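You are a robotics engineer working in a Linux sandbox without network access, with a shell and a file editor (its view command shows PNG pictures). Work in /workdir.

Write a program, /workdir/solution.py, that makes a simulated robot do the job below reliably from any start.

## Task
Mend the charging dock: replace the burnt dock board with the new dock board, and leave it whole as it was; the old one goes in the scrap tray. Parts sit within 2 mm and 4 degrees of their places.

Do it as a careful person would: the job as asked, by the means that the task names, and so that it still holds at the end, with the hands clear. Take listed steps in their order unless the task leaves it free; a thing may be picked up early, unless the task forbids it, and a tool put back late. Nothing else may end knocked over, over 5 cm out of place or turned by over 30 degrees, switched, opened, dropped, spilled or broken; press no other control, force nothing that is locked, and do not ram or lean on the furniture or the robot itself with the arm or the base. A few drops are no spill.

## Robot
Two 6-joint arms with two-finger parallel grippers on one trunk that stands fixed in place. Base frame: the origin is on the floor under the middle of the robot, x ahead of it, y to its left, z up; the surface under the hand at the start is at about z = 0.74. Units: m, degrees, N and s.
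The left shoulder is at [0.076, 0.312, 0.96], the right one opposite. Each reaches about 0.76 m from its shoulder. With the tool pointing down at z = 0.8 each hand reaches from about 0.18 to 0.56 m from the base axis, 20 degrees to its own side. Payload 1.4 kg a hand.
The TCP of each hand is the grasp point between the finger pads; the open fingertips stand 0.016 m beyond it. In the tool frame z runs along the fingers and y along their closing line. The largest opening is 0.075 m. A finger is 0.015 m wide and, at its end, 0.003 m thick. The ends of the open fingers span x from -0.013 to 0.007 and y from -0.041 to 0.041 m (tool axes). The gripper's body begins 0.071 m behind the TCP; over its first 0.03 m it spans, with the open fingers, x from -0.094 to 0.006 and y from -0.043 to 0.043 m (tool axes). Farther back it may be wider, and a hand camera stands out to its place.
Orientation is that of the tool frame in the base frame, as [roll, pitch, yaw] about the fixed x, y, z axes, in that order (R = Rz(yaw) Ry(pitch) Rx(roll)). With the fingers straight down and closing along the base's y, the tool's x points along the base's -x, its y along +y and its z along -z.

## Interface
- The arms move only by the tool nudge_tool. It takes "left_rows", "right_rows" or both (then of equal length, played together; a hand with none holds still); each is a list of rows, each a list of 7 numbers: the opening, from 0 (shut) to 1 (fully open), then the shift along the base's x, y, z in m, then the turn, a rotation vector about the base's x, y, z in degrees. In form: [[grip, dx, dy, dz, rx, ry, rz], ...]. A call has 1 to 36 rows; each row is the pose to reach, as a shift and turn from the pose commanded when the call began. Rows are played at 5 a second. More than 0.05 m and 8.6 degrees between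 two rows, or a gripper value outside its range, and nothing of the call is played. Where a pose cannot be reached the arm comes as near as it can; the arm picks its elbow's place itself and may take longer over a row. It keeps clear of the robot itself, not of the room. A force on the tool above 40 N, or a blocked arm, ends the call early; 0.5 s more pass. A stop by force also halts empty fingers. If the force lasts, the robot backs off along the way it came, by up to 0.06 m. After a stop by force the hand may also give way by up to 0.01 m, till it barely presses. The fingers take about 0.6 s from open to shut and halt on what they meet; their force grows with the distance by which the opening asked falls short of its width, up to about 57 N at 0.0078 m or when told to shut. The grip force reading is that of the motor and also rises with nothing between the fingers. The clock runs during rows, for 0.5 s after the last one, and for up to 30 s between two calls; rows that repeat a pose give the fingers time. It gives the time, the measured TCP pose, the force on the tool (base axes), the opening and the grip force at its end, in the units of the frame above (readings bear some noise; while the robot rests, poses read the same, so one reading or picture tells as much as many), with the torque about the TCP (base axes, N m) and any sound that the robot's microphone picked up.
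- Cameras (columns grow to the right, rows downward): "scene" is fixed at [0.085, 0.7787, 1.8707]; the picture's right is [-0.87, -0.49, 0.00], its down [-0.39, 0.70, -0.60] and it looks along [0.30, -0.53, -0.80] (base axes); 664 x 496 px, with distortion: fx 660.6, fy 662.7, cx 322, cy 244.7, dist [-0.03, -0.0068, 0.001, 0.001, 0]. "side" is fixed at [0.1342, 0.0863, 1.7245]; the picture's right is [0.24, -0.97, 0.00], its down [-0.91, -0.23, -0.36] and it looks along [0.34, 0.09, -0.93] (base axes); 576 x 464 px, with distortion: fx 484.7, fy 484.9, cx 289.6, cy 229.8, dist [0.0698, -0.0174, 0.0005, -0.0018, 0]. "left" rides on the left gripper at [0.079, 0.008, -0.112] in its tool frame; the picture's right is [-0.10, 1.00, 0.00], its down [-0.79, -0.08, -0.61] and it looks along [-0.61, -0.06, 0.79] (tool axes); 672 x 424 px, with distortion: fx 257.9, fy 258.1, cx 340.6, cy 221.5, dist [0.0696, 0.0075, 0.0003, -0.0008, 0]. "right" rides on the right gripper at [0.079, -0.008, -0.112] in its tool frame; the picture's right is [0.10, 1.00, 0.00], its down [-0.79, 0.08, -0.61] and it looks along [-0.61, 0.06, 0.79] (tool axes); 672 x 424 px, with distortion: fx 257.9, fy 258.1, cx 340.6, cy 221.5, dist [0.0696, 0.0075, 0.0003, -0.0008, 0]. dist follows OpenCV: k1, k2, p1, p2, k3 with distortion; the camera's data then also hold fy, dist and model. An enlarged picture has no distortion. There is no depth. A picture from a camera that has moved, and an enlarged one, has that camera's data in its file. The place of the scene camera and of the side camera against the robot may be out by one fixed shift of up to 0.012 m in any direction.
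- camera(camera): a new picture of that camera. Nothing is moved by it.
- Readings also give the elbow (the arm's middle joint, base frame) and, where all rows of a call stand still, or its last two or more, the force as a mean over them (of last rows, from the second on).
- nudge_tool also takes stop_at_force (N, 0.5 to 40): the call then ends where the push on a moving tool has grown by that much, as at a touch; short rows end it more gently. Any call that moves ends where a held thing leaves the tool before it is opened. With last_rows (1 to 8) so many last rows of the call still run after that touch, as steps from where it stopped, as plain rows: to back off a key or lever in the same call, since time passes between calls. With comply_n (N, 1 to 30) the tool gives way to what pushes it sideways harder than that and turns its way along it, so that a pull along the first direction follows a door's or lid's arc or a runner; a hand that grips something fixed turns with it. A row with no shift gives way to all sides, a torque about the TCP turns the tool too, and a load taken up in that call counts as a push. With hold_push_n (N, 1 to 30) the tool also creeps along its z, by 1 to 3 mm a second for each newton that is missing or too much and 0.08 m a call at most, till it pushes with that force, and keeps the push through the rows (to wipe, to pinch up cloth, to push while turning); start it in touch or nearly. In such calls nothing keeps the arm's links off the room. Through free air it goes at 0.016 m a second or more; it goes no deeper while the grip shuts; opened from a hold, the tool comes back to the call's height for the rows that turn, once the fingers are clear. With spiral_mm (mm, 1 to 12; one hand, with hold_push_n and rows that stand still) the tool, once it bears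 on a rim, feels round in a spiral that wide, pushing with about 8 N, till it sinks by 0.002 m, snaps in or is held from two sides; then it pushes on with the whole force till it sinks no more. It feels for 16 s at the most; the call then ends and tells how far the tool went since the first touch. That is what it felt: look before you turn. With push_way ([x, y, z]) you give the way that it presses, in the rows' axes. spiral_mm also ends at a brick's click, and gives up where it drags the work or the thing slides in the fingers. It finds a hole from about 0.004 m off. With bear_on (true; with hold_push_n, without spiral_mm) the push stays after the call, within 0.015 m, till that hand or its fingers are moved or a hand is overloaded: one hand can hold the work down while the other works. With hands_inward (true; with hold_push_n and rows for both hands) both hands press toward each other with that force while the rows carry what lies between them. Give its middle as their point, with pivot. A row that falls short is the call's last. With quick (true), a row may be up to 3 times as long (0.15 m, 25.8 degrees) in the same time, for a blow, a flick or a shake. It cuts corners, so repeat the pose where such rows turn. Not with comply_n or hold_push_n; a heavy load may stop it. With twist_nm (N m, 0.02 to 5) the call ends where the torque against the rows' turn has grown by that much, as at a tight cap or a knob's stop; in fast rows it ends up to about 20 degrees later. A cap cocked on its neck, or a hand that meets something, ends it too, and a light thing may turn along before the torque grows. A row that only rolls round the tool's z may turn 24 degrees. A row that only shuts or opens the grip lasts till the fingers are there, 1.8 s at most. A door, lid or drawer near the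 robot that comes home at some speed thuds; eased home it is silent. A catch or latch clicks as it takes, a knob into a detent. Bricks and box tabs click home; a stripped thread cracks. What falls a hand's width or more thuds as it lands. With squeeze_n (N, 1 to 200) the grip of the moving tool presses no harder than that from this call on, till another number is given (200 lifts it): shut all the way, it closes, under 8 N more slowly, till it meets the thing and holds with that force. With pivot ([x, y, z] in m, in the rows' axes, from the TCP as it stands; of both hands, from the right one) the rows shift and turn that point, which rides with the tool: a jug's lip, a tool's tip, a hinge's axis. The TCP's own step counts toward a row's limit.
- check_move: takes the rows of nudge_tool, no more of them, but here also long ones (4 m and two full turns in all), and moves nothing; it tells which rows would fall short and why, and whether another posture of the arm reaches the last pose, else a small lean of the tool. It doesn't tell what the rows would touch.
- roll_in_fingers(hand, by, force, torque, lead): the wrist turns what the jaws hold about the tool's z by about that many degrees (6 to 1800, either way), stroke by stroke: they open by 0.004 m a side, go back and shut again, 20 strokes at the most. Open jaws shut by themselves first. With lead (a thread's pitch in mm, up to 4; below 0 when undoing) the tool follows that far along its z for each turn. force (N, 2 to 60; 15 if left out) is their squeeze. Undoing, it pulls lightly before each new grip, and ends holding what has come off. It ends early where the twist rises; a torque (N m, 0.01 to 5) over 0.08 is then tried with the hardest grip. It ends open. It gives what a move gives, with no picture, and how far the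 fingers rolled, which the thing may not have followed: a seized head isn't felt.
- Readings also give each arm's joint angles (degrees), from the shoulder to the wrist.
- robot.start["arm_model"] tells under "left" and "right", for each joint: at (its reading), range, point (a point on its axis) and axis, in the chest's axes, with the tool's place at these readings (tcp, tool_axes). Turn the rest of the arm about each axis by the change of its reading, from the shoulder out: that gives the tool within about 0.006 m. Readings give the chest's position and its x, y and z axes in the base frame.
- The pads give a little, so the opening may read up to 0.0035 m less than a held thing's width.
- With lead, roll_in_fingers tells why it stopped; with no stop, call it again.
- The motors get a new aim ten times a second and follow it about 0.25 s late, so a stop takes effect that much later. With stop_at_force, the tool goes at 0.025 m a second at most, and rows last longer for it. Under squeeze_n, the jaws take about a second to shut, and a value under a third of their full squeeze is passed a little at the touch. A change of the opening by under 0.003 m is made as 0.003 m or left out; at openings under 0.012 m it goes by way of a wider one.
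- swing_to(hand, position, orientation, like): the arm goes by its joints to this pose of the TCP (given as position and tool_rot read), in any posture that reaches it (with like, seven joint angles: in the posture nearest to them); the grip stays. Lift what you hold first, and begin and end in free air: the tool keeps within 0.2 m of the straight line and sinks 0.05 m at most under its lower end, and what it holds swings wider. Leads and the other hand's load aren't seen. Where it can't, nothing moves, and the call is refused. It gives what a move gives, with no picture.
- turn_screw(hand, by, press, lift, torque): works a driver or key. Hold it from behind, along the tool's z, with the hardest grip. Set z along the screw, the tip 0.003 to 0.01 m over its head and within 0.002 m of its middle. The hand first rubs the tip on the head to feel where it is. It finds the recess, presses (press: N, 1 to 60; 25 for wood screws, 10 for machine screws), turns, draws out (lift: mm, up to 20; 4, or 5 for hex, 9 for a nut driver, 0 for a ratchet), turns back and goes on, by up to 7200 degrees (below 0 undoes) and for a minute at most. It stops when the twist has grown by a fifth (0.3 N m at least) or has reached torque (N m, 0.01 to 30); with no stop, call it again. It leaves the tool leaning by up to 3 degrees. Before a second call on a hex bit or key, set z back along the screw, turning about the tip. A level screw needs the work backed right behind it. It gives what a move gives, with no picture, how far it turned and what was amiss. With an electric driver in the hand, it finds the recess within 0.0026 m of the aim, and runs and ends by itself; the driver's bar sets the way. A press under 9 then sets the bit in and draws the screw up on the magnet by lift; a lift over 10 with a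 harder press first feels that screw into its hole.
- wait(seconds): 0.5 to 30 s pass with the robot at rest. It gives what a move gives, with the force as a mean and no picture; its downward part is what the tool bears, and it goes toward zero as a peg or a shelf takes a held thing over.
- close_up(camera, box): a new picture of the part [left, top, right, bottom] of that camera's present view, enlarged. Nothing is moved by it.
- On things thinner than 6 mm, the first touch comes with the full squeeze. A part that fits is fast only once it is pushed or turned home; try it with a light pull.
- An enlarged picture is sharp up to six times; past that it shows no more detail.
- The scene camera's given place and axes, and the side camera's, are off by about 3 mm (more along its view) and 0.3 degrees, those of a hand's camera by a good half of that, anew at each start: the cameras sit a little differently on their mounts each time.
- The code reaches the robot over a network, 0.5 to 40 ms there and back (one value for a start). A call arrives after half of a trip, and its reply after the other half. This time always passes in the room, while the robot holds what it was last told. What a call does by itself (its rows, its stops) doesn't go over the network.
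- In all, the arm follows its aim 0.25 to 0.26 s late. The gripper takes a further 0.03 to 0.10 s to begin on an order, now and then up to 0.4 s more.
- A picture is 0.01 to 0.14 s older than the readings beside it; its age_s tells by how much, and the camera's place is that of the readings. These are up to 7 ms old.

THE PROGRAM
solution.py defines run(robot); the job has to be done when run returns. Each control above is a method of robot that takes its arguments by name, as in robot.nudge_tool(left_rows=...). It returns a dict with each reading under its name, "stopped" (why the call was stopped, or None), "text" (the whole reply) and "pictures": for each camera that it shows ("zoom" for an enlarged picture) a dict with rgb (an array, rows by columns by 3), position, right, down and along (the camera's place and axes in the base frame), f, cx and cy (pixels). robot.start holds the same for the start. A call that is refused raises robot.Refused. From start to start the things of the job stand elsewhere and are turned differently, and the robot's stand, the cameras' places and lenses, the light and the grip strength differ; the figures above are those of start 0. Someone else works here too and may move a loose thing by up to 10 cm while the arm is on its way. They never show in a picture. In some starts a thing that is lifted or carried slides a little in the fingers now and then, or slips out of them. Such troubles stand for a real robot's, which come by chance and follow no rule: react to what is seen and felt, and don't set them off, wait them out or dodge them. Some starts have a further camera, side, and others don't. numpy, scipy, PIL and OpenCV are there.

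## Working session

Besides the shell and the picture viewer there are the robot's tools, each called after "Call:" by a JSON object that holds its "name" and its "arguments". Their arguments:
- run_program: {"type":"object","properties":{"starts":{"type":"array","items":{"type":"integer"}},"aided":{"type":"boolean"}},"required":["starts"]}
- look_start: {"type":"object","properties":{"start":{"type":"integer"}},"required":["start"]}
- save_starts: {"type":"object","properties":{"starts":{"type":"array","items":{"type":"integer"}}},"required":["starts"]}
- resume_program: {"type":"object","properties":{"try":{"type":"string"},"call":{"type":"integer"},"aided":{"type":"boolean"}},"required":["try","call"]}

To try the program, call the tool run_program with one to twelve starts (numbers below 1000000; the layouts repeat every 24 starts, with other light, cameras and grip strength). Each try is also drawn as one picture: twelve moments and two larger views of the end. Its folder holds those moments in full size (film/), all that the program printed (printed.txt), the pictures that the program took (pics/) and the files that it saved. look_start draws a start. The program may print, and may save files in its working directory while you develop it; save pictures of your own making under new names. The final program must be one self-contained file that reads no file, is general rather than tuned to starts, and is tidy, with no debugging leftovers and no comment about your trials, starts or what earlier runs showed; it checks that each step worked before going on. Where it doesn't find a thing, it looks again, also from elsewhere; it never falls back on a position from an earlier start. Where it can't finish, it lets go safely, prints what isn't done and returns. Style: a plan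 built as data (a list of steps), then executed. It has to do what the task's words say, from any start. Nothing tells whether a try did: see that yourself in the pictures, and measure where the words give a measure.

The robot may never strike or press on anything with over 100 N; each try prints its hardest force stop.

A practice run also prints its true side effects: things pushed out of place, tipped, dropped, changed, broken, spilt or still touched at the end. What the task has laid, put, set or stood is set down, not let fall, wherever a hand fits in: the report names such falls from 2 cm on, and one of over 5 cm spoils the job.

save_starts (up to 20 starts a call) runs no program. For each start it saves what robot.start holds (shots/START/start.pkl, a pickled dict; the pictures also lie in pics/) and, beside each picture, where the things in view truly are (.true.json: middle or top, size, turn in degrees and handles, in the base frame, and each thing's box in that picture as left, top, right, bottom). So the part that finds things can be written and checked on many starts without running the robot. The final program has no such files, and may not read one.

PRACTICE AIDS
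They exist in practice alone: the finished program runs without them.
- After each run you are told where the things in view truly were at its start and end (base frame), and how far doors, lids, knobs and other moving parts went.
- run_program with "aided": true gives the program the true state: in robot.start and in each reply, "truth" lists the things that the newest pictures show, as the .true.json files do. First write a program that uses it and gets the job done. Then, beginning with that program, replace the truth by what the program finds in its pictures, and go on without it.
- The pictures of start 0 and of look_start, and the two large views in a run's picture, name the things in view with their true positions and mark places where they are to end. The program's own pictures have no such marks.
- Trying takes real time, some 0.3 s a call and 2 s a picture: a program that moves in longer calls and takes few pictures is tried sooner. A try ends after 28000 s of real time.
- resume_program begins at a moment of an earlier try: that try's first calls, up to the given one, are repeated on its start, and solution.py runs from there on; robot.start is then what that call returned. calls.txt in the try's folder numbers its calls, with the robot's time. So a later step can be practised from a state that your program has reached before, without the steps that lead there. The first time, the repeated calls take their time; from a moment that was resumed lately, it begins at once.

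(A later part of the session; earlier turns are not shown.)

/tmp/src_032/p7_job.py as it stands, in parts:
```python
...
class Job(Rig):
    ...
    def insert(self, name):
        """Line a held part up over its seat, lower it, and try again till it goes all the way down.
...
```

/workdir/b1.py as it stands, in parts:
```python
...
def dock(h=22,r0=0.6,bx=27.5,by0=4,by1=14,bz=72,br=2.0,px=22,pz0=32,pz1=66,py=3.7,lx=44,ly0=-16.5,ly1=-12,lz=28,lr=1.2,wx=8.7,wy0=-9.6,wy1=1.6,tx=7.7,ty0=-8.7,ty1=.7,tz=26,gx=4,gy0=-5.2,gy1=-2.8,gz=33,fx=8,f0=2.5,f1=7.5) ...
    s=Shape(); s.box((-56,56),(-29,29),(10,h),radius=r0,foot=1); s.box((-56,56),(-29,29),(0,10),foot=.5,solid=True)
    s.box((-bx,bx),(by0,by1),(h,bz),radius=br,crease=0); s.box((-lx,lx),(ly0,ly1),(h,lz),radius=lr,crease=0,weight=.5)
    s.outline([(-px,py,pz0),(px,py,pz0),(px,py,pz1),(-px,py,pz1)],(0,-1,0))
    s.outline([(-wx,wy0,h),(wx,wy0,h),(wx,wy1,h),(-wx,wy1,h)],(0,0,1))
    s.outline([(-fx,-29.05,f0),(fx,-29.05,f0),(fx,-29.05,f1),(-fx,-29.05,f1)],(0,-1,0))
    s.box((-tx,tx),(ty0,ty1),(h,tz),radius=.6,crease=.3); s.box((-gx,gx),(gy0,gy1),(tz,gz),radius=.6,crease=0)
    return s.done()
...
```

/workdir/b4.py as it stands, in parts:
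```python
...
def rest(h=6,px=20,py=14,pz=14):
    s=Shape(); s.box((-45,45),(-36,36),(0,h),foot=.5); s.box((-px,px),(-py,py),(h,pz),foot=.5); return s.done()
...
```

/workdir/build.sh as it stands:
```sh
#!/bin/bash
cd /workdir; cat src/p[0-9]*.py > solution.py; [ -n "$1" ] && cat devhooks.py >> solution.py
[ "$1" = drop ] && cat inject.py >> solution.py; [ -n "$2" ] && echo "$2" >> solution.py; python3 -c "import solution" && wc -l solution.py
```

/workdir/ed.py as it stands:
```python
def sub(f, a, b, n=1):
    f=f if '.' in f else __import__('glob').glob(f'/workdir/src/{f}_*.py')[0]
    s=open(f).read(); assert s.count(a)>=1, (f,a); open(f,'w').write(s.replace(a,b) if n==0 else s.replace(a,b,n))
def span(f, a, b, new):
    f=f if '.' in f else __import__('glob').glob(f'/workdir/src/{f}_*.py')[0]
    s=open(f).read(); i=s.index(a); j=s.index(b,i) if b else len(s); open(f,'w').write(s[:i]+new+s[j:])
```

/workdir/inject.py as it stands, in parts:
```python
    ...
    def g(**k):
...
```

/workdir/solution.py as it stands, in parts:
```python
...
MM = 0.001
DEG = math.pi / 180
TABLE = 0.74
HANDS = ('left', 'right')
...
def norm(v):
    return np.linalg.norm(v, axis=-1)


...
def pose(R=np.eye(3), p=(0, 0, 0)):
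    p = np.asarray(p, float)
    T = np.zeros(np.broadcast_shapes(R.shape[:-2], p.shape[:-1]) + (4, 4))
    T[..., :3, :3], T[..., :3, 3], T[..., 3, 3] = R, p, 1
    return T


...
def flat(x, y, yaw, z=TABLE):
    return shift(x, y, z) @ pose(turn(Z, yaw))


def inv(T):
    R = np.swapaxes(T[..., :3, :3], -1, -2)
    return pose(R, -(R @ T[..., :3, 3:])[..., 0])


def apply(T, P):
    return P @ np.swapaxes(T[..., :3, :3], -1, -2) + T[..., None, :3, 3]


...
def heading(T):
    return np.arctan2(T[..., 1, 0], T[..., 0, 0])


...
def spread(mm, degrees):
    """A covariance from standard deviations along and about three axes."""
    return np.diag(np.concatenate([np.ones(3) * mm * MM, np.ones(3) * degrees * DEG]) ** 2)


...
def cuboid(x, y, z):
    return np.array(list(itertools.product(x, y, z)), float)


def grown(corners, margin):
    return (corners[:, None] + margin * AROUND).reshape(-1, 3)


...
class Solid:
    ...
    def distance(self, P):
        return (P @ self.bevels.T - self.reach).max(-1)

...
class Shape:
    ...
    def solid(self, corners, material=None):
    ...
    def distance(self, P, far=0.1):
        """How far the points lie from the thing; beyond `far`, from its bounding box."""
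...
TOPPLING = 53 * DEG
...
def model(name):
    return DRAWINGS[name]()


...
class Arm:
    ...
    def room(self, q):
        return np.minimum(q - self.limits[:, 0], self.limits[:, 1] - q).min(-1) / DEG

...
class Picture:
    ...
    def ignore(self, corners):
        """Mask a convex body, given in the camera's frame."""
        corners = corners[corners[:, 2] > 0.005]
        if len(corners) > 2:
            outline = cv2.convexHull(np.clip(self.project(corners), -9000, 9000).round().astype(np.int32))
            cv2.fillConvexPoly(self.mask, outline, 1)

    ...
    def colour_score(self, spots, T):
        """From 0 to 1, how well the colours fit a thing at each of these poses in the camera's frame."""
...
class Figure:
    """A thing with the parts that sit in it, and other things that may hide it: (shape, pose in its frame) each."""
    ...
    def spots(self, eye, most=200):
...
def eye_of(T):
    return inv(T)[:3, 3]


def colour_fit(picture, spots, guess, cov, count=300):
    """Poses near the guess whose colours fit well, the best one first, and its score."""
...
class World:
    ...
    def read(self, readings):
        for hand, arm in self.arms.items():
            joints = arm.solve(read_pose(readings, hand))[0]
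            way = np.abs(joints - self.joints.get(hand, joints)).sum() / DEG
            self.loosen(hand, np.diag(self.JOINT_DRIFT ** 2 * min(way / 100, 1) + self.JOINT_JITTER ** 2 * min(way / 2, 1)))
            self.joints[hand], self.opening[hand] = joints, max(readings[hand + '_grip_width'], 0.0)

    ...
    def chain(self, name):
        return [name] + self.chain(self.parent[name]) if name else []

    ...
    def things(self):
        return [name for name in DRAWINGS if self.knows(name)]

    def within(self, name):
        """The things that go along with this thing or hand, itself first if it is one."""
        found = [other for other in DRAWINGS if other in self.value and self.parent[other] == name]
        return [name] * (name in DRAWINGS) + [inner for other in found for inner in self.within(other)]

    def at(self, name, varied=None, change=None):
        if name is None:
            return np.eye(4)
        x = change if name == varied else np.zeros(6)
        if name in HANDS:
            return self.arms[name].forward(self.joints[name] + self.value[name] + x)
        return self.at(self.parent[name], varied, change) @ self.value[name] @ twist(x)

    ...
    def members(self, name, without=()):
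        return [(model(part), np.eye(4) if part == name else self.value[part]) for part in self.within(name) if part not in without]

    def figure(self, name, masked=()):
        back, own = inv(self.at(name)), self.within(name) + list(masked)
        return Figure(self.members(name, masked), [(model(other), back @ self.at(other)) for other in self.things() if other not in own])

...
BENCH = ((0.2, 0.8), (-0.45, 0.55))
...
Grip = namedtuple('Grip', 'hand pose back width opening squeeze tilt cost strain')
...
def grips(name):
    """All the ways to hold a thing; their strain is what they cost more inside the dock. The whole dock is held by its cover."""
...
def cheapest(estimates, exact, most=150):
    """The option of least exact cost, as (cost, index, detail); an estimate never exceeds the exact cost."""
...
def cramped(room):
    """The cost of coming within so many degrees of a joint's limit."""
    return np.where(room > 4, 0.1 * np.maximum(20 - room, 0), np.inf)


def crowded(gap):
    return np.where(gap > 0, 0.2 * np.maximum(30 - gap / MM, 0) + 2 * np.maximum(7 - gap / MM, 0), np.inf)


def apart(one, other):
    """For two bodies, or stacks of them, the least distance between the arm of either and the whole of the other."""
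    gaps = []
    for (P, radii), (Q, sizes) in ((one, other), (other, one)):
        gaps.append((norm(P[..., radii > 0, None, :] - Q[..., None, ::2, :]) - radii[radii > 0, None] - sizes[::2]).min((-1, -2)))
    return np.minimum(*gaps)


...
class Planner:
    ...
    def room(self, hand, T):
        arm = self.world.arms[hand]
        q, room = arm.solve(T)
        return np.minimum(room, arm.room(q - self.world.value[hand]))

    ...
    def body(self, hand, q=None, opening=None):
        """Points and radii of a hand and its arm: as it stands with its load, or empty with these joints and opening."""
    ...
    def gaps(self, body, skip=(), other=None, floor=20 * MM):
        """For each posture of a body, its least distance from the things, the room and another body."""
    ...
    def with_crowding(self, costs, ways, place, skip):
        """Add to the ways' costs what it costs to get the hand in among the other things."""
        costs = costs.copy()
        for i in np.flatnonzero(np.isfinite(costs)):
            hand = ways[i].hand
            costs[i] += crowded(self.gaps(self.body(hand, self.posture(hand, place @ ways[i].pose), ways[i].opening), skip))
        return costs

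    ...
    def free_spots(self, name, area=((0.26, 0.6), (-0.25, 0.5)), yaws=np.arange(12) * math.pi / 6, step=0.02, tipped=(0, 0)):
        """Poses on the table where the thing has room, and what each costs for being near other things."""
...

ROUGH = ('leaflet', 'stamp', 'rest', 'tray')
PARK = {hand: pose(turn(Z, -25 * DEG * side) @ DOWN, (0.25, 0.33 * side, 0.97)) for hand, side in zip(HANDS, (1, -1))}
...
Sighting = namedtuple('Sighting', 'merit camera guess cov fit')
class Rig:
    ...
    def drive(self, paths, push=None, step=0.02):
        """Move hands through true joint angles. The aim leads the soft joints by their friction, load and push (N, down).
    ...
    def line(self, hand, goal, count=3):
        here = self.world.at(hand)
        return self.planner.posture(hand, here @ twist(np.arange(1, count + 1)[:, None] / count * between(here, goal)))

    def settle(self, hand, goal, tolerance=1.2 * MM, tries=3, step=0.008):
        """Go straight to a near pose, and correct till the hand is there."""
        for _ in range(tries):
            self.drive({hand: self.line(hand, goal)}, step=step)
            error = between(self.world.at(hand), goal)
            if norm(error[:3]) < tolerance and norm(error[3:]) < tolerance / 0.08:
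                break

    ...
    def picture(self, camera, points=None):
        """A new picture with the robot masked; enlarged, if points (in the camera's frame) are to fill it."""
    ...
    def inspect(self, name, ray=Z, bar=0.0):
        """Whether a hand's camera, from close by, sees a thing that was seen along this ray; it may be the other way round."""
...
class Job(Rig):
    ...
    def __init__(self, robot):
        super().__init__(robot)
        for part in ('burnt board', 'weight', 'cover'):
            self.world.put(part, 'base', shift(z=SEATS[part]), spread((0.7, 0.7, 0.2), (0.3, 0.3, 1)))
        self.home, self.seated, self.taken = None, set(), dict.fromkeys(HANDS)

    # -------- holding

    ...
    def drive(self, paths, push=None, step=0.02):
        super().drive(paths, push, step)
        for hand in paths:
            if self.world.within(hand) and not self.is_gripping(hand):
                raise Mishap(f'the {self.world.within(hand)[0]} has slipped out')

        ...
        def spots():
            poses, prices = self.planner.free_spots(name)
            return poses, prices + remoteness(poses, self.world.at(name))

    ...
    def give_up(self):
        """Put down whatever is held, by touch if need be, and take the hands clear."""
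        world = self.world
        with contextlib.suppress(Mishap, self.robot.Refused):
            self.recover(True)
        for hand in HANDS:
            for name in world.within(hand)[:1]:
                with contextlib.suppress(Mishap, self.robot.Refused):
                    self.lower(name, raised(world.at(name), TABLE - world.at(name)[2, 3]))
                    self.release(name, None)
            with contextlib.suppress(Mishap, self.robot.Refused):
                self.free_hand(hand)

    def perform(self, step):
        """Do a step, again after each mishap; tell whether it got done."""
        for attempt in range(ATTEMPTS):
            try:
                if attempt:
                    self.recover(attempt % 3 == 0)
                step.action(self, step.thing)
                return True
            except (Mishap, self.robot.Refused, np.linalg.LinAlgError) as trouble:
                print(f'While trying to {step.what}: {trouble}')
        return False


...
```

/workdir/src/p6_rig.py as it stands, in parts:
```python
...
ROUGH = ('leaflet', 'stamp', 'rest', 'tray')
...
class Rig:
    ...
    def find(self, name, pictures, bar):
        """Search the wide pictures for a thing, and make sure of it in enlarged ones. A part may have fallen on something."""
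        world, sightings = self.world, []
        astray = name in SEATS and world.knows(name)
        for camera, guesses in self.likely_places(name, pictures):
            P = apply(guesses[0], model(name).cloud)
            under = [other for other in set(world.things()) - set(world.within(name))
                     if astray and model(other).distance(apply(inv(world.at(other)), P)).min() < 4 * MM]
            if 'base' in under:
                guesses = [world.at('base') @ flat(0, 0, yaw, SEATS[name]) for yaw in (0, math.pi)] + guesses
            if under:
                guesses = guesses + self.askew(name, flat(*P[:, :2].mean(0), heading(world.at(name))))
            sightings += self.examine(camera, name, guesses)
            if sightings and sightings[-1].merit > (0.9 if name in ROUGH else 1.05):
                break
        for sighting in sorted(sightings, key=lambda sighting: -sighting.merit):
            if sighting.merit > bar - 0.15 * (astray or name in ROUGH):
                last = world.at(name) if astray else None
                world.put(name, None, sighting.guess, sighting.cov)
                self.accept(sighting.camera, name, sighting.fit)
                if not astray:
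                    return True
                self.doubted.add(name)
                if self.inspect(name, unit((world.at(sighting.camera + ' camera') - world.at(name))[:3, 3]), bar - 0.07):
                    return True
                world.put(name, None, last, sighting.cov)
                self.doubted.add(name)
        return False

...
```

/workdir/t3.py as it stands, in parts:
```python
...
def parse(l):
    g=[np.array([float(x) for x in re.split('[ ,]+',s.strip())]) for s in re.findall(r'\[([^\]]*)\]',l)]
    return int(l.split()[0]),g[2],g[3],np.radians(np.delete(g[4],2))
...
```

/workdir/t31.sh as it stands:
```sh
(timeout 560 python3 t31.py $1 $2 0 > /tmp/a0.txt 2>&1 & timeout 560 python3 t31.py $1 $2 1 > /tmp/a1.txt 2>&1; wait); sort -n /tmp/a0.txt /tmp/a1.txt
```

View /workdir/v/m.png

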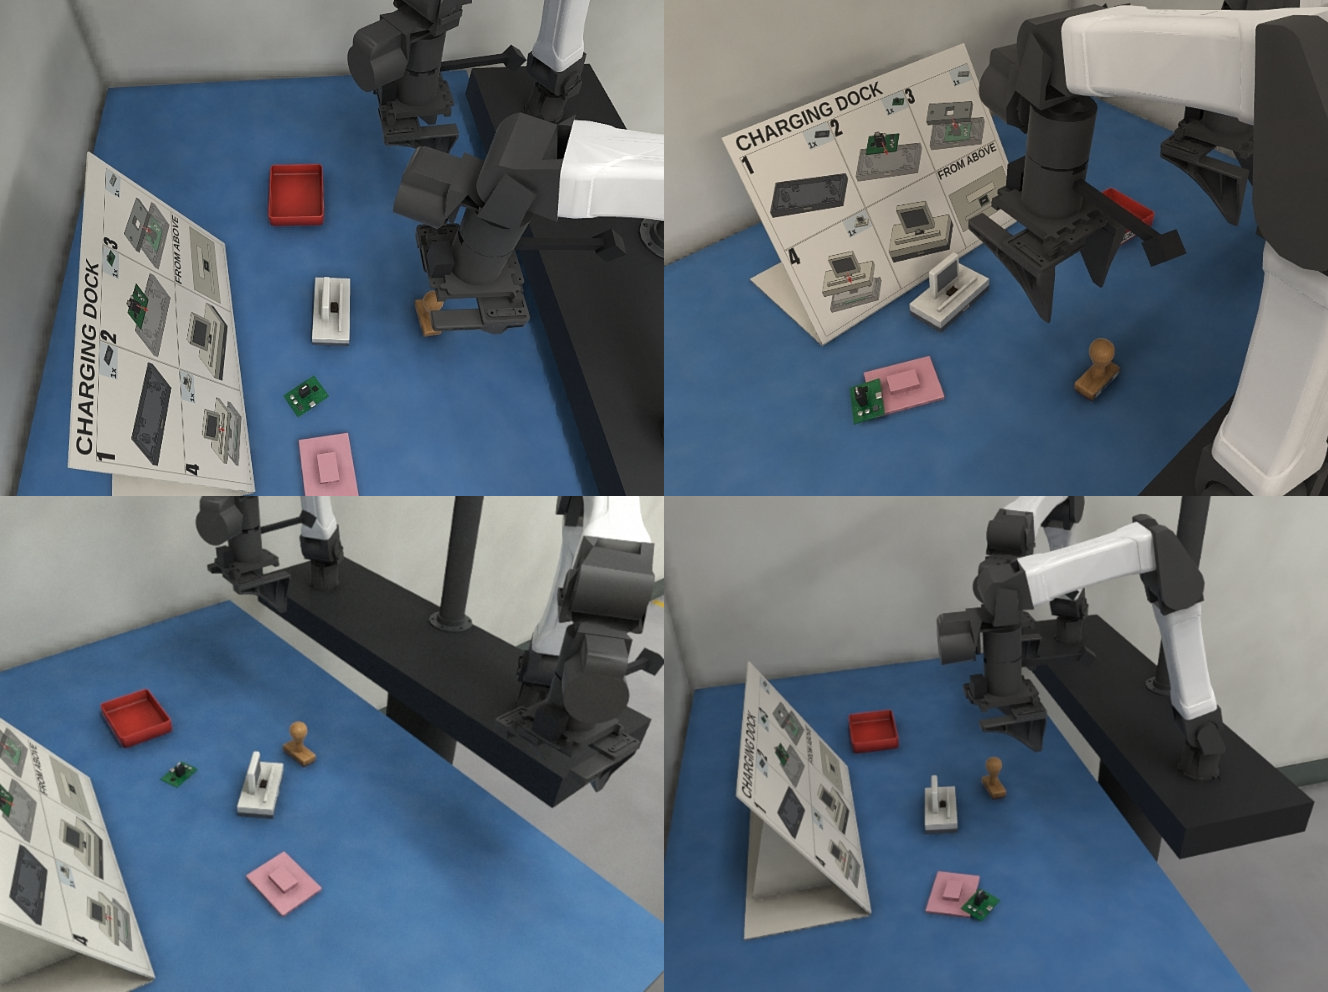

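```bash
cd /workdir && bash t31.sh side "leaflet,tray,rest,stamp" > /tmp/R_side.txt; wc -l /tmp/R_side.txt; grep -E "BAD|MISS|GONE|Warn" /tmp/R_side.txt | sed -E 's/ at [^ ]*//g'
```

```text
44 /tmp/R_side.txt
0 leaflet q0.54 c0.95 e0 y0 | tray MISSING | rest MISSING | stamp MISSING
1 leaflet q0.54 c0.94 e0 y0 | tray q0.50 c0.70 e28 y2 | rest MISSING | stamp MISSING
2 leaflet q0.48 c0.88 e3 y0 | tray q0.39 c0.88 e33 y1 | rest q0.49 c0.83 e7 y0 | stamp MISSING
3 leaflet q0.70 c0.88 e0 y0 | tray q0.57 c0.89 e34 y14 BAD | rest MISSING | stamp q0.33 c0.84 e22 y3
4 leaflet q0.61 c0.89 e0 y0 | tray MISSING | rest q0.27 c0.98 e0 y0 | stamp MISSING
5 leaflet q0.75 c0.87 e0 y0 | tray q0.61 c0.83 e5 y0 | rest q0.53 c0.87 e4 y0 | stamp MISSING
6 leaflet q0.46 c0.91 e0 y0 | tray q0.52 c0.89 e38 y7 BAD | rest q0.39 c0.93 e4 y0 | stamp MISSING
7 leaflet q0.64 c0.89 e0 y0 | tray q0.59 c0.79 e30 y2 | rest q0.51 c0.83 e7 y0 | stamp MISSING
8 leaflet q0.53 c0.95 e0 y0 | tray q0.52 c0.88 e27 y1 | rest q0.51 c0.97 e5 y0 | stamp MISSING
10 leaflet q0.49 c0.96 e0 y0 | tray q0.45 c0.81 e1 y1 | rest MISSING | stamp MISSING
11 leaflet q0.54 c0.92 e0 y0 | tray q0.81 c0.84 e5 y0 | rest q0.31 c0.94 e4 y0 | stamp MISSING
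13 leaflet q0.55 c0.78 e0 y0 | tray MISSING | rest q0.34 c0.96 e5 y0 | stamp MISSING
14 leaflet q0.45 c0.93 e0 y0 | tray MISSING | rest q0.51 c0.59 e7 y0 | stamp q0.34 c0.84 e9 y1
15 leaflet q0.56 c0.96 e0 y0 | tray q0.67 c0.86 e10 y0 | rest MISSING | stamp MISSING
16 leaflet q0.78 c0.85 e0 y0 | tray q0.34 c0.91 e2 y2 | rest MISSING | stamp MISSING
17 leaflet q0.64 c0.83 e9 y0 | tray MISSING | rest q0.39 c0.78 e7 y0 | stamp MISSING
18 leaflet q0.61 c0.96 e0 y0 | tray MISSING | rest q0.36 c0.96 e6 y0 | stamp q0.34 c0.88 e5 y1
19 leaflet q0.59 c0.94 e0 y0 | tray q0.54 c0.94 e43 y2 BAD | rest q0.49 c0.83 e5 y1 | stamp MISSING
20 leaflet q0.59 c0.92 e0 y0 | tray q0.54 c0.93 e1 y0 | rest q0.28 c0.95 e2 y0 | stamp MISSING
22 leaflet q0.77 c0.85 e0 y0 | tray q0.44 c0.67 e25 y1 | rest q0.46 c0.97 e4 y0 | stamp MISSING
23 leaflet q0.57 c0.94 e0 y0 | tray q0.52 c0.94 e4 y0 | rest MISSING | stamp MISSING
100 leaflet q0.53 c0.90 e0 y0 | tray MISSING | rest q0.42 c0.98 e3 y0 | stamp MISSING
101 leaflet q0.60 c0.83 e0 y0 | tray q0.49 c0.89 e7 y0 | rest q0.58 c0.86 e4 y0 | stamp MISSING
102 leaflet q0.57 c0.94 e0 y0 | tray q0.49 c0.73 e4 y0 | rest q0.32 c0.93 e11 y0 | stamp MISSING
103 leaflet q0.64 c0.83 e0 y0 | tray q0.51 c0.87 e5 y0 | rest q0.33 c0.85 e4 y0 | stamp MISSING
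104 leaflet q0.53 c0.94 e0 y0 | tray q0.67 c0.88 e10 y0 | rest q0.37 c0.93 e6 y0 | stamp MISSING
105 leaflet q0.66 c0.92 e7 y0 | tray q0.43 c0.86 e6 y0 | rest MISSING | stamp MISSING
106 leaflet q0.48 c0.95 e0 y0 | tray q0.52 c0.97 e6 y0 | rest q0.45 c0.88 e4 y0 | stamp MISSING
107 leaflet q0.59 c0.93 e0 y0 | tray q0.58 c0.92 e4 y19 BAD | rest q0.51 c0.96 e4 y0 | stamp MISSING
108 leaflet q0.61 c0.92 e7 y0 | tray q0.50 c0.74 e4 y3 | rest q0.45 c0.87 e4 y0 | stamp MISSING
109 leaflet q0.63 c0.81 e0 y0 | tray MISSING | rest q0.41 c0.97 e5 y0 | stamp q0.36 c0.80 e6 y0
110 leaflet q0.72 c0.79 e0 y0 | tray MISSING | rest q0.39 c0.79 e9 y4 | stamp MISSING
111 leaflet q0.69 c0.90 e0 y0 | tray q0.53 c0.56 e9 y1 | rest q0.41 c0.90 e8 y0 | stamp MISSING
112 leaflet q0.53 c0.94 e0 y0 | tray q0.45 c0.72 e9 y0 | rest q0.28 c0.97 e16 y0 | stamp MISSING
113 leaflet q0.61 c0.93 e0 y0 | tray q0.35 c0.86 e37 y4 BAD | rest MISSING | stamp MISSING
114 leaflet q0.65 c0.91 e0 y0 | tray MISSING | rest q0.61 c0.64 e6 y0 | stamp q0.37 c0.87 e4 y1
115 leaflet q0.65 c0.96 e0 y0 | tray q0.56 c0.87 e10 y1 | rest MISSING | stamp MISSING
116 leaflet q0.75 c0.81 e0 y0 | tray q0.74 c0.85 e8 y0 | rest q0.47 c0.93 e5 y0 | stamp MISSING
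117 leaflet q0.61 c0.96 e0 y0 | tray MISSING | rest q0.28 c0.96 e4 y0 | stamp MISSING
118 leaflet q0.64 c0.95 e0 y0 | tray q0.35 c0.92 e10 y3 | rest q0.46 c0.97 e4 y0 | stamp MISSING
119 leaflet q0.62 c0.86 e5 y0 | tray q0.34 c0.88 e50 y2 BAD | rest MISSING | stamp MISSING
```

```bash
cd /workdir && bash t31.sh scene "leaflet,tray,rest,stamp" > /tmp/R_scene.txt; wc -l /tmp/R_scene.txt; grep -E "BAD|MISS|GONE|Warn" /tmp/R_scene.txt | sed -E 's/ at [^ ]*//g; s/leaflet q[^|]*[0-9] \|//'
```

```text
44 /tmp/R_scene.txt
0  tray MISSING | rest MISSING | stamp MISSING
1  tray q0.37 c0.90 e30 y2 | rest MISSING | stamp MISSING
2 leaflet MISSING | tray q0.39 c0.88 e33 y1 | rest q0.49 c0.83 e7 y0 | stamp MISSING
3  tray q0.35 c0.89 e39 y27 BAD | rest q0.43 c0.65 e0 y1 | stamp MISSING
4  tray MISSING | rest q0.27 c0.98 e0 y0 | stamp MISSING
5  tray q0.66 c0.86 e9 y0 | rest MISSING | stamp MISSING
6  tray MISSING | rest q0.39 c0.93 e4 y0 | stamp MISSING
7  tray MISSING | rest q0.51 c0.83 e9 y0 | stamp MISSING
8  tray q0.41 c0.86 e11 y0 | rest q0.49 c0.97 e8 y0 | stamp MISSING
9  tray MISSING | rest q0.42 c0.72 e16 y0 | stamp q0.38 c0.76 e15 y2
10  tray q0.35 c0.87 e37 y1 BAD | rest MISSING | stamp MISSING
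11  tray q0.79 c0.87 e7 y0 | rest MISSING | stamp MISSING
12  tray MISSING | rest q0.55 c0.80 e7 y0 | stamp q0.37 c0.87 e7 y1
13  tray MISSING | rest q0.34 c0.96 e5 y0 | stamp MISSING
14  tray MISSING | rest MISSING | stamp MISSING
15  tray q0.61 c0.87 e6 y0 | rest q0.37 c0.81 e12 y1 | stamp MISSING
16  tray q0.34 c0.89 e16 y2 | rest q0.59 c0.58 e9 y0 | stamp MISSING
17  tray MISSING | rest MISSING | stamp MISSING
18  tray MISSING | rest MISSING | stamp MISSING
19  tray MISSING | rest q0.49 c0.83 e5 y1 | stamp MISSING
20  tray MISSING | rest MISSING | stamp MISSING
21  tray MISSING | rest q0.38 c0.98 e2 y0 | stamp q0.38 c0.76 e2 y1
22  tray MISSING | rest MISSING | stamp MISSING
23  tray MISSING | rest MISSING | stamp MISSING
100  tray MISSING | rest q0.41 c0.98 e2 y0 | stamp MISSING
101  tray MISSING | rest MISSING | stamp MISSING
102  tray MISSING | rest q0.31 c0.92 e10 y0 | stamp MISSING
103  tray MISSING | rest MISSING | stamp MISSING
104  tray MISSING | rest q0.31 c0.94 e8 y0 | stamp MISSING
105 leaflet q0.48 c0.82 e72 y1 BAD | tray MISSING | rest MISSING | stamp MISSING
106  tray MISSING | rest q0.45 c0.88 e4 y0 | stamp MISSING
107  tray q0.61 c0.85 e6 y0 | rest q0.51 c0.96 e9 y0 | stamp MISSING
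108  tray q0.34 c0.93 e23 y1 | rest MISSING | stamp MISSING
109  tray MISSING | rest q0.41 c0.97 e5 y0 | stamp q0.36 c0.80 e6 y0
110  tray MISSING | rest q0.34 c0.98 e3 y0 | stamp MISSING
111  tray MISSING | rest MISSING | stamp MISSING
112  tray MISSING | rest q0.30 c0.97 e9 y0 | stamp MISSING
113  tray MISSING | rest q0.38 c0.78 e9 y0 | stamp MISSING
115  tray q0.52 c0.88 e4 y2 | rest MISSING | stamp MISSING
116  tray q0.34 c0.86 e32 y1 | rest MISSING | stamp MISSING
117  tray MISSING | rest MISSING | stamp MISSING
118  tray MISSING | rest q0.42 c0.94 e18 y0 | stamp MISSING
119  tray MISSING | rest MISSING | stamp MISSING
```

```bash
cd /workdir && python3 - <<'E'
import sys; sys.path.insert(0,'/workdir')
from ed import *
sub('p6',"if sighting.merit > bar - 0.15 * (astray or name in ROUGH):","if sighting.merit > bar - (0.27 if name in ROUGH else 0.15 * astray):")
E
./build.sh; bash t31.sh side "leaflet,tray,rest,stamp" > /tmp/R_side.txt; for n in leaflet tray rest stamp; do echo $n $(grep -c "$n MISSING" /tmp/R_side.txt); done; bash t31.sh scene leaflet | grep -E "BAD|MISS|GONE|Warn"; awk 'length>125 {print FILENAME": "FNR": "length}' src/*.py | wc -l;  awk 'length>120 {print}' src/*.py
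```

```text
2090 solution.py
leaflet 0
tray 1
rest 3
stamp 18
105 leaflet q0.48 c0.82 e72 y1 at 0.71,0.23,-89 BAD
39
# How far (degrees, about its x and y) a part may have tipped over when it lies at rest; from less than TOPPLING it rights itself.
               cuboid((-15, 75), (side - 5, side + 5), (-122, -112)), cuboid((72, 99), (side - 11, side + 11), (-133, -105))]
                  (2, crook + share * (knuckle - crook), 0.047), (3, np.array([(knuckle + wrist) / 2, motor, wrist]), 0.043)]
    return pose(Rotation.from_euler('xyz', readings[hand + '_tool_rot'], degrees=True).as_matrix(), readings[hand + '_position'])
            x = np.stack([a * gain + 2 * p1 * a * b + p2 * (r + 2 * a * a), b * gain + p1 * (r + 2 * b * b) + 2 * p2 * a * b], -1)
        """For the edge points in clear view: pixel, normal, weight, and how they move along the normal with the pose."""
        grid = uv[:, None, None] + s[:, None, None] * normal[:, None, None] + np.array([[-1.7], [0], [1.7]]) * along[:, None, None]
        return s + np.clip(0.25 * (before - after) / np.minimum(before - 2 * peak + after, -1e-6), -0.25, 0.25), size, strength
        for width in np.maximum(np.geomspace(max(0.3 * norm(J).mean(), 1.0), 0.2 * self.f[0] / guess[2, 3] * MM, 5), 0.8):
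            near = np.max([np.roll(strength, k, 1) * math.exp(-(k / width) ** 2 / 8) for k in range(-int(4 * width), int(4 * width) + 1)], 0)
            best = np.arange(len(uv)), (strength * (0.7 + np.minimum(size, 0.3)) * np.exp(-0.5 * (offset / width) ** 2)).argmax(1)
        scores[i] = picture.colour_score(figure.spots(eye_of(view @ flat(x.mean(), y.mean(), yaw)), 50), view @ poses[i])
            self.loosen(hand, np.diag(self.JOINT_DRIFT ** 2 * min(way / 100, 1) + self.JOINT_JITTER ** 2 * min(way / 2, 1)))
        """Take in that b is at T in a's frame: `info` and `pull` give the measure's weight and slope, `floor` its least error."""
        return [(model(part), np.eye(4) if part == name else self.value[part]) for part in self.within(name) if part not in without]
        return Figure(self.members(name, masked), [(model(other), back @ self.at(other)) for other in self.things() if other not in own])
# Where a thing is held (mm): x and y of the pads, height of the tips, closing direction (degrees), width, opening; and a cost.
FLANKS = [(0, 0, 1.8, 0, 42, 60, 0), (0, 0, 1.8, 0, 42, 50, 14), (-28, 0, 1.8, 0, 42, 52, 18), (28, 0, 1.8, 0, 42, 52, 18)]
    """All the ways to hold a thing; their strain is what they cost more inside the dock. The whole dock is held by its cover."""
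        return [grip._replace(pose=shift(z=SEATS['cover']) @ grip.pose, cost=grip.cost + grip.strain / 4) for grip in grips('cover')]
        found.append(Grip(hand, pose(R, p), R[2], width * MM, opening * MM, squeeze, tilt, cost + 0.04 * abs(tilt), strain))
    for hand, (point, axis, width, opening, cost), sign, tilt in itertools.product(HANDS, holds, (1, -1), range(0, 360, 6)):
            path = pose(R, np.array([-edge[0], 3.5 - end[:, 1].max(), 31.7 + 0.06 * abs(cant) + 0.07 * abs(yaw) - edge[2]]) * MM + approach)
                cost = grip.cost + 0.25 * max(0, 14 - gap / MM) + 0.04 * (lean - 36) + 0.03 * abs(cant) + 0.07 * abs(yaw)
        gaps.append((norm(P[..., radii > 0, None, :] - Q[..., None, ::2, :]) - radii[radii > 0, None] - sizes[::2]).min((-1, -2)))
    need = np.max([norm(moves[:, :3]) / step, norm(moves[:, 3:]) / most_turn, np.abs(np.diff(keys, axis=0)).max(1) / most_turn], 0)
        self.cells = np.stack(np.meshgrid(*(np.arange(low, high, self.CELL) for low, high in BENCH), [TABLE], indexing='ij'), -1)[:, :, 0]
        """Points and radii of a hand and its arm: as it stands with its load, or empty with these joints and opening."""
                gap = np.minimum(gap, model(name).distance(apply(inv(self.world.at(name)), P), 0.04 + 0.04 * (name == 'leaflet')))
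            costs[clear, i] = 0.3 * lean + cramped(np.minimum(self.room(grip.hand, T), self.room(grip.hand, raised(T, RISE))))
            costs[i] += crowded(self.gaps(self.body(hand, self.posture(hand, place @ ways[i].pose), ways[i].opening), skip))
        costs = self.with_crowding(self.reach_costs(ways, place[None])[0] + [grip.cost for grip in ways], ways, place, ())
    def free_spots(self, name, area=((0.26, 0.6), (-0.25, 0.5)), yaws=np.arange(12) * math.pi / 6, step=0.02, tipped=(0, 0)):
        """How to move a thing towards the best goal: a grip, whether it gets there, and the goal or a place on the way."""
        skip_here, skip_there = (own + world.within('base') * (parent == 'base') for parent in (world.parent[name], seat))
            nearest = min((g for g in ways if g.hand == hand), key=lambda g: norm(between(g.pose, inv(world.value[name]))))
        direct, goal, way = cheapest((first + last).min(1), lambda i: self.with_crowding(first + last[i], ways, goals[i], skip_there))
        last = own_cost + np.min([self.with_crowding(last[i], ways, goals[i], skip_there) for i in np.argsort(last.min(1))[:12]], 0)
            costs = self.with_crowding(between_costs[i] + np.where(np.isfinite(np.minimum(first, last)), 0, np.inf), ways, spots[i], own)
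            costs[:, i] = way.cost + held[key] + cramped(self.room(way.helper, docks[:, None] @ way.path[::2]).min(1) - 3)
            among = crowded(self.gaps(holder, skip)) + crowded(self.gaps(helper, skip).min()) + crowded(apart(holder, helper).min())
            return np.array([estimates[i] + among + 0.4 * max(32 - close / MM, 0) + 0.3 * np.maximum(6 - np.array(weak), 0).sum()])
        """Poses of the dock where the cover can be pulled and each part seated, with their costs; the present one first."""
        """Move hands through true joint angles. The aim leads the soft joints by their friction, load and push (N, down).
            keys = np.clip(path + arm.give(path, force) + self.PLAY * side, arm.limits[:, 0] + DEG, arm.limits[:, 1] - DEG)
                rows[hand + '_rows'] = np.c_[np.full(len(turns), self.grip[hand]), T[1:, :3, 3] - T[0, :3, 3], turns].tolist()
        self.note(self.robot.nudge_tool(**{hand + '_rows': [[self.grip[hand], 0, 0, 0, 0, 0, 0]] * 3}, squeeze_n=squeeze))
            points.append(apply(T @ twist(np.vstack([steps, -steps])), Figure(self.world.members(name)).corners).reshape(-1, 3))
                      and (other in names and world.parent[other] == name or world.chain(other)[-1] in set(HANDS) - set(world.chain(name)))]
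        fit = max((picture.match(edges, start, T, info, (3, 2, 1.4, 1, 0.7, 0.5, 0.3, 0.3)) for start in starts), key=lambda f: f.quality)
                picture.ignore(apply(view @ self.world.at(name), grown(solid.corners, 20 * MM if name == 'leaflet' else margin)))
            whole, spots = Figure(self.world.members(name)).spots(eye_of(T), 2000), self.world.figure(name).spots(eye_of(T), 2000)
                scores.append(colour_fit(picture, self.world.figure(name).spots(eye_of(T)), T, cov + spread(1, 1), 120)[1])
        """Where the colours of the wide pictures fit a thing, the likeliest first: a camera and poses for each place."""
        others = set(world.things()) - set(world.within(name)) - grounds - self.doubted - set(world.within('base') * astray)
        turns = flat(0, 0, np.radians([0] if name in ROUGH else np.arange(0, 360, 45 if grounds else 180)), 3 * MM * bool(grounds))
            same = [place for place in places if place[0] == camera and norm(place[1][0][:3, 3] - poses[0][:3, 3]) < 0.045]
                sightings.append(Sighting(fit.quality + 0.5 * fit.colour - 0.3 * scant - loyalty * turned, camera, T, cov, fit))
        """Whether a hand's camera, from close by, sees a thing that was seen along this ray; it may be the other way round."""
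        guesses = [pose(p=depth * ray) @ world.at(name) @ flat(0, 0, yaw, 0) for depth in depths for yaw in (0, math.pi)]
        """Search the wide pictures for a thing, and make sure of it in enlarged ones. A part may have fallen on something."""
                if self.inspect(name, unit((world.at(sighting.camera + ' camera') - world.at(name))[:3, 3]), bar - 0.07):
        """Check where the loose things lie, and search for those that are missing; from elsewhere, too, if they are needed."""
        missing = [name for name in loose if name in self.doubted or not world.knows(name) or self.is_gone(name, pictures)]
            pictures = {camera: self.picture(camera) for camera in (world.cameras if lookout else HANDS)} | ({} if lookout else pictures)
                if check and norm(off[:2]) < 0.7 * MM and norm(off[3:]) < 0.9 * DEG and abs(off[2] - entry) < 0.002 or check == 3:
        needed = {thing for name in names if name for thing in (self.world.chain(name) if name in self.world.value else [name])}
                self.drive({helper: self.line(helper, world.at('base') @ shift(0, 1 * MM, -depth) @ way.path[-1])}, {helper: 0}, 0.004)
            poses, prices = self.planner.free_spots(dock, ((x - 0.04, x + 0.05), (y - 0.04, y + 0.05)), heading(self.home))
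                    self.settle(hand, raised(world.at(hand), max(TABLE + 0.044 - world.at(name)[2, 3], 0.002)), 3 * MM, 2)
                and model('base').distance(apply(inv(world.at('base')) @ world.at(name), model(name).cloud)).min() < 0.03)
        """Free the hands. After more mishaps in one step, also put aside what they hold and what lies close to the dock."""
```

```bash
cd /workdir && python3 - <<'E'
import sys; sys.path.insert(0,'/workdir')
from ed import *
sub('p6',"ROUGH = ('leaflet', 'stamp', 'rest', 'tray')","""# Things that need only be placed roughly, and how much less merit than a part's will do for a sighting of them.
ROUGH = {'leaflet': 0.27, 'stamp': 0.6, 'rest': 0.3, 'tray': 0.1}""")
sub('p6',"if sighting.merit > bar - (0.27 if name in ROUGH else 0.15 * astray):","if sighting.merit > bar - ROUGH.get(name, 0.15 * astray):")
E
./build.sh; cp solution.py /tmp/before_wrap.py; rm -rf /tmp/src_034; cp -r src /tmp/src_034
cat > /tmp/wrap.py <<'E'
import sys; sys.path.insert(0,'/workdir')
import glob
files={f:open(f).read() for f in glob.glob('/workdir/src/p*.py')}
def R(a,b):
    hit=[f for f,s in files.items() if a in s]
    assert len(hit)==1 and files[hit[0]].count(a)==1,(a,hit)
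    files[hit[0]]=files[hit[0]].replace(a,b)
def W(before,after,col):
    """break the line between two pieces; the second goes at the column where `col` ends (or an int)"""
    a=before+' '+after
    hit=[f for f,s in files.items() if a in s]; assert len(hit)==1 and files[hit[0]].count(a)==1,(a,hit)
    s=files[hit[0]]; i=s.index(a); line=s[s.rfind('\n',0,i)+1:s.index('\n',i)]
    n=col if isinstance(col,int) else line.index(col)+len(col)
    R(a,before+'\n'+' '*n+after)
R("# How far (degrees, about its x and y) a part may have tipped over when it lies at rest; from less than TOPPLING it rights itself.\nTOPPLING = 53 * DEG\n",
  "# A part that tilts less than this rights itself.\nTOPPLING = 53 * DEG\n# How far (degrees, about its x and y) a part may have tipped over when it lies at rest.\n")
W("(-122, -112)),","cuboid((72, 99)",15)
W("(knuckle - crook), 0.047),","(3, np.array",18)
W("degrees=True).as_matrix(),","readings[hand + '_position'])","return pose(")
W("p2 * (r + 2 * a * a),","b * gain","np.stack([")
R('"""For the edge points in clear view: pixel, normal, weight, and how they move along the normal with the pose."""','"""For the edge points in clear view: pixel, normal, weight, and their shift along it with the pose."""')
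R("grid = uv[:, None, None] + s[:, None, None] * normal[:, None, None] + np.array([[-1.7], [0], [1.7]]) * along[:, None, None]",
  "grid = (uv[:, None, None] + s[:, None, None] * normal[:, None, None]\n                + np.array([[-1.7], [0], [1.7]]) * along[:, None, None])")
R("        return s + np.clip(0.25 * (before - after) / np.minimum(before - 2 * peak + after, -1e-6), -0.25, 0.25), size, strength",
  "        return (s + np.clip(0.25 * (before - after) / np.minimum(before - 2 * peak + after, -1e-6), -0.25, 0.25),\n                size, strength)")
W("norm(J).mean(), 1.0),","0.2 * self.f[0]","np.geomspace(")
W("** 2 / 8)","for k in range","np.max([")
W("np.minimum(size, 0.3))","* np.exp(-0.5 * (offset / width)","(uv)), (")
W("y.mean(), yaw)), 50),","view @ poses[i])","colour_score(")
W("min(way / 100, 1)","+ self.JOINT_JITTER","np.diag(")
R('''"""Take in that b is at T in a's frame: `info` and `pull` give the measure's weight and slope, `floor` its least error."""''',
  '''"""Take in that b is at T in a's frame, with the weight `info`, the slope `pull` and least error `floor`."""''')
W("else self.value[part])","for part in self.within(name) if","return [")
W("Figure(self.members(name, masked),","[(model(other), back","return Figure(")
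R("# Where a thing is held (mm): x and y of the pads, height of the tips, closing direction (degrees), width, opening; and a cost.",
  "# Where a thing is held (mm): x and y of the pads, height of the tips, closing way (degrees), width, opening; a cost.")
W("42, 50, 14),","(-28, 0, 1.8","FLANKS = [")
R('''"""All the ways to hold a thing; their strain is what they cost more inside the dock. The whole dock is held by its cover."""''',
  '''"""All the ways to hold a thing; strain is their added cost inside the dock. The whole dock goes by its cover."""''')
W("grip.strain / 4)","for grip in grips('cover')]","return [")
W("squeeze, tilt,","cost + 0.04 * abs(tilt)","append(Grip(")
W("itertools.product(HANDS, holds, (1, -1),","range(0, 360, 6)):","itertools.product(")
W("3.5 - end[:, 1].max(),","31.7 + 0.06","np.array([")
R("cost = grip.cost + 0.25 * max(0, 14 - gap / MM) + 0.04 * (lean - 36) + 0.03 * abs(cant) + 0.07 * abs(yaw)",
  "cost = (grip.cost + 0.25 * max(0, 14 - gap / MM)\n                        + 0.04 * (lean - 36) + 0.03 * abs(cant) + 0.07 * abs(yaw))")
W("Q[..., None, ::2, :])","- radii[radii > 0, None]","gaps.append((")
W("norm(moves[:, 3:]) / most_turn,","np.abs(np.diff(keys","np.max([")
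W("for low, high in BENCH),","[TABLE], indexing","np.meshgrid(")
R('"""Points and radii of a hand and its arm: as it stands with its load, or empty with these joints and opening."""','"""Points and radii of a hand and its arm: as it stands with its load, or empty and set as given."""')
W("self.world.at(name)), P),","0.04 + 0.04","model(name).distance(")
W("np.minimum(self.room(grip.hand, T),","self.room(grip.hand, raised","np.minimum(")
W("place @ ways[i].pose),","ways[i].opening), skip))","self.body(")
W("[grip.cost for grip in ways],","ways, place, ())","with_crowding(")
W("np.arange(12) * math.pi / 6,","step=0.02, tipped","def free_spots(")
R('"""How to move a thing towards the best goal: a grip, whether it gets there, and the goal or a place on the way."""','"""How to move a thing towards the best goal: a grip, whether it gets there, and the place it gets to."""')
W("* (parent == 'base')","for parent in (world","skip_there = (")
W("if g.hand == hand),","key=lambda g:","nearest = min(")
W("cheapest((first + last).min(1),","lambda i:","cheapest(")
W("goals[i], skip_there)","for i in np.argsort(last","np.min([")
W("0, np.inf),","ways, spots[i], own)","with_crowding(")
R("costs[:, i] = way.cost + held[key] + cramped(self.room(way.helper, docks[:, None] @ way.path[::2]).min(1) - 3)",
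  "costs[:, i] = (way.cost + held[key]\n                           + cramped(self.room(way.helper, docks[:, None] @ way.path[::2]).min(1) - 3))")
R("among = crowded(self.gaps(holder, skip)) + crowded(self.gaps(helper, skip).min()) + crowded(apart(holder, helper).min())",
  "among = (crowded(self.gaps(holder, skip)) + crowded(self.gaps(helper, skip).min())\n                     + crowded(apart(holder, helper).min()))")
W("max(32 - close / MM, 0)","+ 0.3 * np.maximum(6","np.array([")
R('"""Poses of the dock where the cover can be pulled and each part seated, with their costs; the present one first."""','"""Poses of the dock, the present one first, where the cover can be pulled and the parts seated; and costs."""')
R('"""Move hands through true joint angles. The aim leads the soft joints by their friction, load and push (N, down).','"""Move hands through true joint angles; the aim leads the soft joints by friction, load and push (N, down).')
W("self.PLAY * side,","arm.limits[:, 0] + DEG","np.clip(")
W("self.grip[hand]),","T[1:, :3, 3] - T[0","np.c_[")
W("0, 0, 0]] * 3},","squeeze_n=squeeze))","nudge_tool(")
W("np.vstack([steps, -steps])),","Figure(self.world.members(name)).corners).reshape","append(apply(")
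W("world.parent[other] == name","or world.chain(other)[-1]","and (")
W("0.5, 0.3, 0.3))","for start in starts), key","fit = max((")
W("apply(view @ self.world.at(name),","grown(solid.corners, 20","ignore(apply(")
R("            whole, spots = Figure(self.world.members(name)).spots(eye_of(T), 2000), self.world.figure(name).spots(eye_of(T), 2000)",
  "            whole, spots = (Figure(self.world.members(name)).spots(eye_of(T), 2000),\n                            self.world.figure(name).spots(eye_of(T), 2000))")
W("self.world.figure(name).spots(eye_of(T)),","T, cov + spread(1, 1), 120)","colour_fit(")
R('"""Where the colours of the wide pictures fit a thing, the likeliest first: a camera and poses for each place."""','"""Where the wide pictures\' colours fit a thing, the likeliest first: a camera and poses for each place."""')
R("others = set(world.things()) - set(world.within(name)) - grounds - self.doubted - set(world.within('base') * astray)",
  "others = (set(world.things()) - set(world.within(name)) - grounds - self.doubted\n                  - set(world.within('base') * astray))")
W("45 if grounds else 180)),","3 * MM * bool(grounds))","turns = flat(")
W("same = [place for place in places","if place[0] == camera","same = [")
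W("- loyalty * turned,","camera, T, cov, fit))","append(Sighting(")
R('''"""Whether a hand's camera, from close by, sees a thing that was seen along this ray; it may be the other way round."""''','''"""Whether a hand's camera, from close by, sees a thing seen along this ray; it may be the other way round."""''')
W("flat(0, 0, yaw, 0)","for depth in depths","guesses = [")
R('"""Search the wide pictures for a thing, and make sure of it in enlarged ones. A part may have fallen on something."""','"""Search the wide pictures for a thing and make sure of it in enlarged ones. A part may lie on something."""')
W("- world.at(name))[:3, 3]),","bar - 0.07):","self.inspect(")
R('"""Check where the loose things lie, and search for those that are missing; from elsewhere, too, if they are needed."""','"""Check where the loose things lie and search for missing ones; from elsewhere, too, if they are needed."""')
W("missing = [name for name in loose","if name in self.doubted or not","missing = [")
R("pictures = {camera: self.picture(camera) for camera in (world.cameras if lookout else HANDS)} | ({} if lookout else pictures)",
  "pictures = ({camera: self.picture(camera) for camera in (world.cameras if lookout else HANDS)}\n                        | ({} if lookout else pictures))")
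R("                if check and norm(off[:2]) < 0.7 * MM and norm(off[3:]) < 0.9 * DEG and abs(off[2] - entry) < 0.002 or check == 3:",
  "                if (check and norm(off[:2]) < 0.7 * MM and norm(off[3:]) < 0.9 * DEG and abs(off[2] - entry) < 0.002\n                        or check == 3):")
W("for name in names if name","for thing in (self","needed = {")
W("@ way.path[-1])},","{helper: 0}, 0.004)","self.drive(")
W("(y - 0.04, y + 0.05)),","heading(self.home))","free_spots(")
W("world.at(name)[2, 3], 0.002)),","3 * MM, 2)","self.settle(")
W("inv(world.at('base')) @ world.at(name),","model(name).cloud)).min() < 0.03)","distance(apply(")
R('"""Free the hands. After more mishaps in one step, also put aside what they hold and what lies close to the dock."""','"""Free the hands. After more mishaps in a step, also put aside what they hold and what lies by the dock."""')
for f,s in files.items(): open(f,'w').write(s)
E
python3 /tmp/wrap.py && ./build.sh && awk 'length>120 {print FNR": "$0}' solution.py; python3 - <<'E'
import ast
def d(f):
    t=ast.parse(open(f).read())
    for n in ast.walk(t):
        if isinstance(n,(ast.FunctionDef,ast.ClassDef,ast.Module)) and ast.get_docstring(n): n.body=n.body[1:]
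    return ast.dump(t)
print('same tree:',d('/tmp/before_wrap.py')==d('/workdir/solution.py'))
E
```

```text
2091 solution.py
2150 solution.py
same tree: True
```

```bash
cd /workdir && python3 - <<'E'
import sys; sys.path.insert(0,'/workdir')
from ed import *
sub('p7',"        self.home, self.seated, self.taken = None, set(), dict.fromkeys(HANDS)\n","        self.home, self.seated, self.taken = None, set(), dict.fromkeys(HANDS)\n        self.troubles = (Mishap, robot.Refused, ValueError)\n")
sub('p7',"contextlib.suppress(Mishap, self.robot.Refused)","contextlib.suppress(*self.troubles)",0)
sub('p7',"except (Mishap, self.robot.Refused, np.linalg.LinAlgError) as trouble:","except self.troubles as trouble:")
E
python3 -c "import numpy as np; print(issubclass(np.linalg.LinAlgError, ValueError))"; ./build.sh; rm -rf /tmp/src_034; cp -r src /tmp/src_034; cp solution.py /tmp/solution_034.py; grep -nE "open\(|pickle|truth|import os|print\(" solution.py; tail -30 solution.py; md5sum solution.py
```

```text
True
2151 solution.py
2124:                print(f'While trying to {step.what}: {trouble}')
2149:            print('Not done: ' + '; '.join(step.what for step in PLAN[i:]) + '.')
2151:    print('The dock is mended, and the burnt board lies in the scrap tray.')
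                return True
            except self.troubles as trouble:
                print(f'While trying to {step.what}: {trouble}')
        return False


PLAN = [
    Step('look over the table', Job.look_round, None),
    Step('bring the dock within reach of both hands', Job.fetch, 'base'),
    Step('pull the cover off', Job.unlatch, 'cover'),
    Step('set the cover aside', Job.set_aside, 'cover'),
    Step('set the weight aside', Job.set_aside, 'weight'),
    Step('put the burnt board in the scrap tray', Job.scrap, 'burnt board'),
    Step('seat the new board', Job.seat, 'new board'),
    Step('seat the weight', Job.seat, 'weight'),
    Step('seat the cover', Job.seat, 'cover'),
    Step('press the cover home', Job.latch, 'cover'),
    Step('put the dock back where it stood', Job.put_back, 'base'),
    Step('take the hands clear', Job.withdraw, None),
]


def run(robot):
    job = Job(robot)
    for i, step in enumerate(PLAN):
        if not job.perform(step):
            job.give_up()
            print('Not done: ' + '; '.join(step.what for step in PLAN[i:]) + '.')
            return
    print('The dock is mended, and the burnt board lies in the scrap tray.')
7ec0a0cbeeeb03df43fe968e6b4de9f4  solution.py
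```

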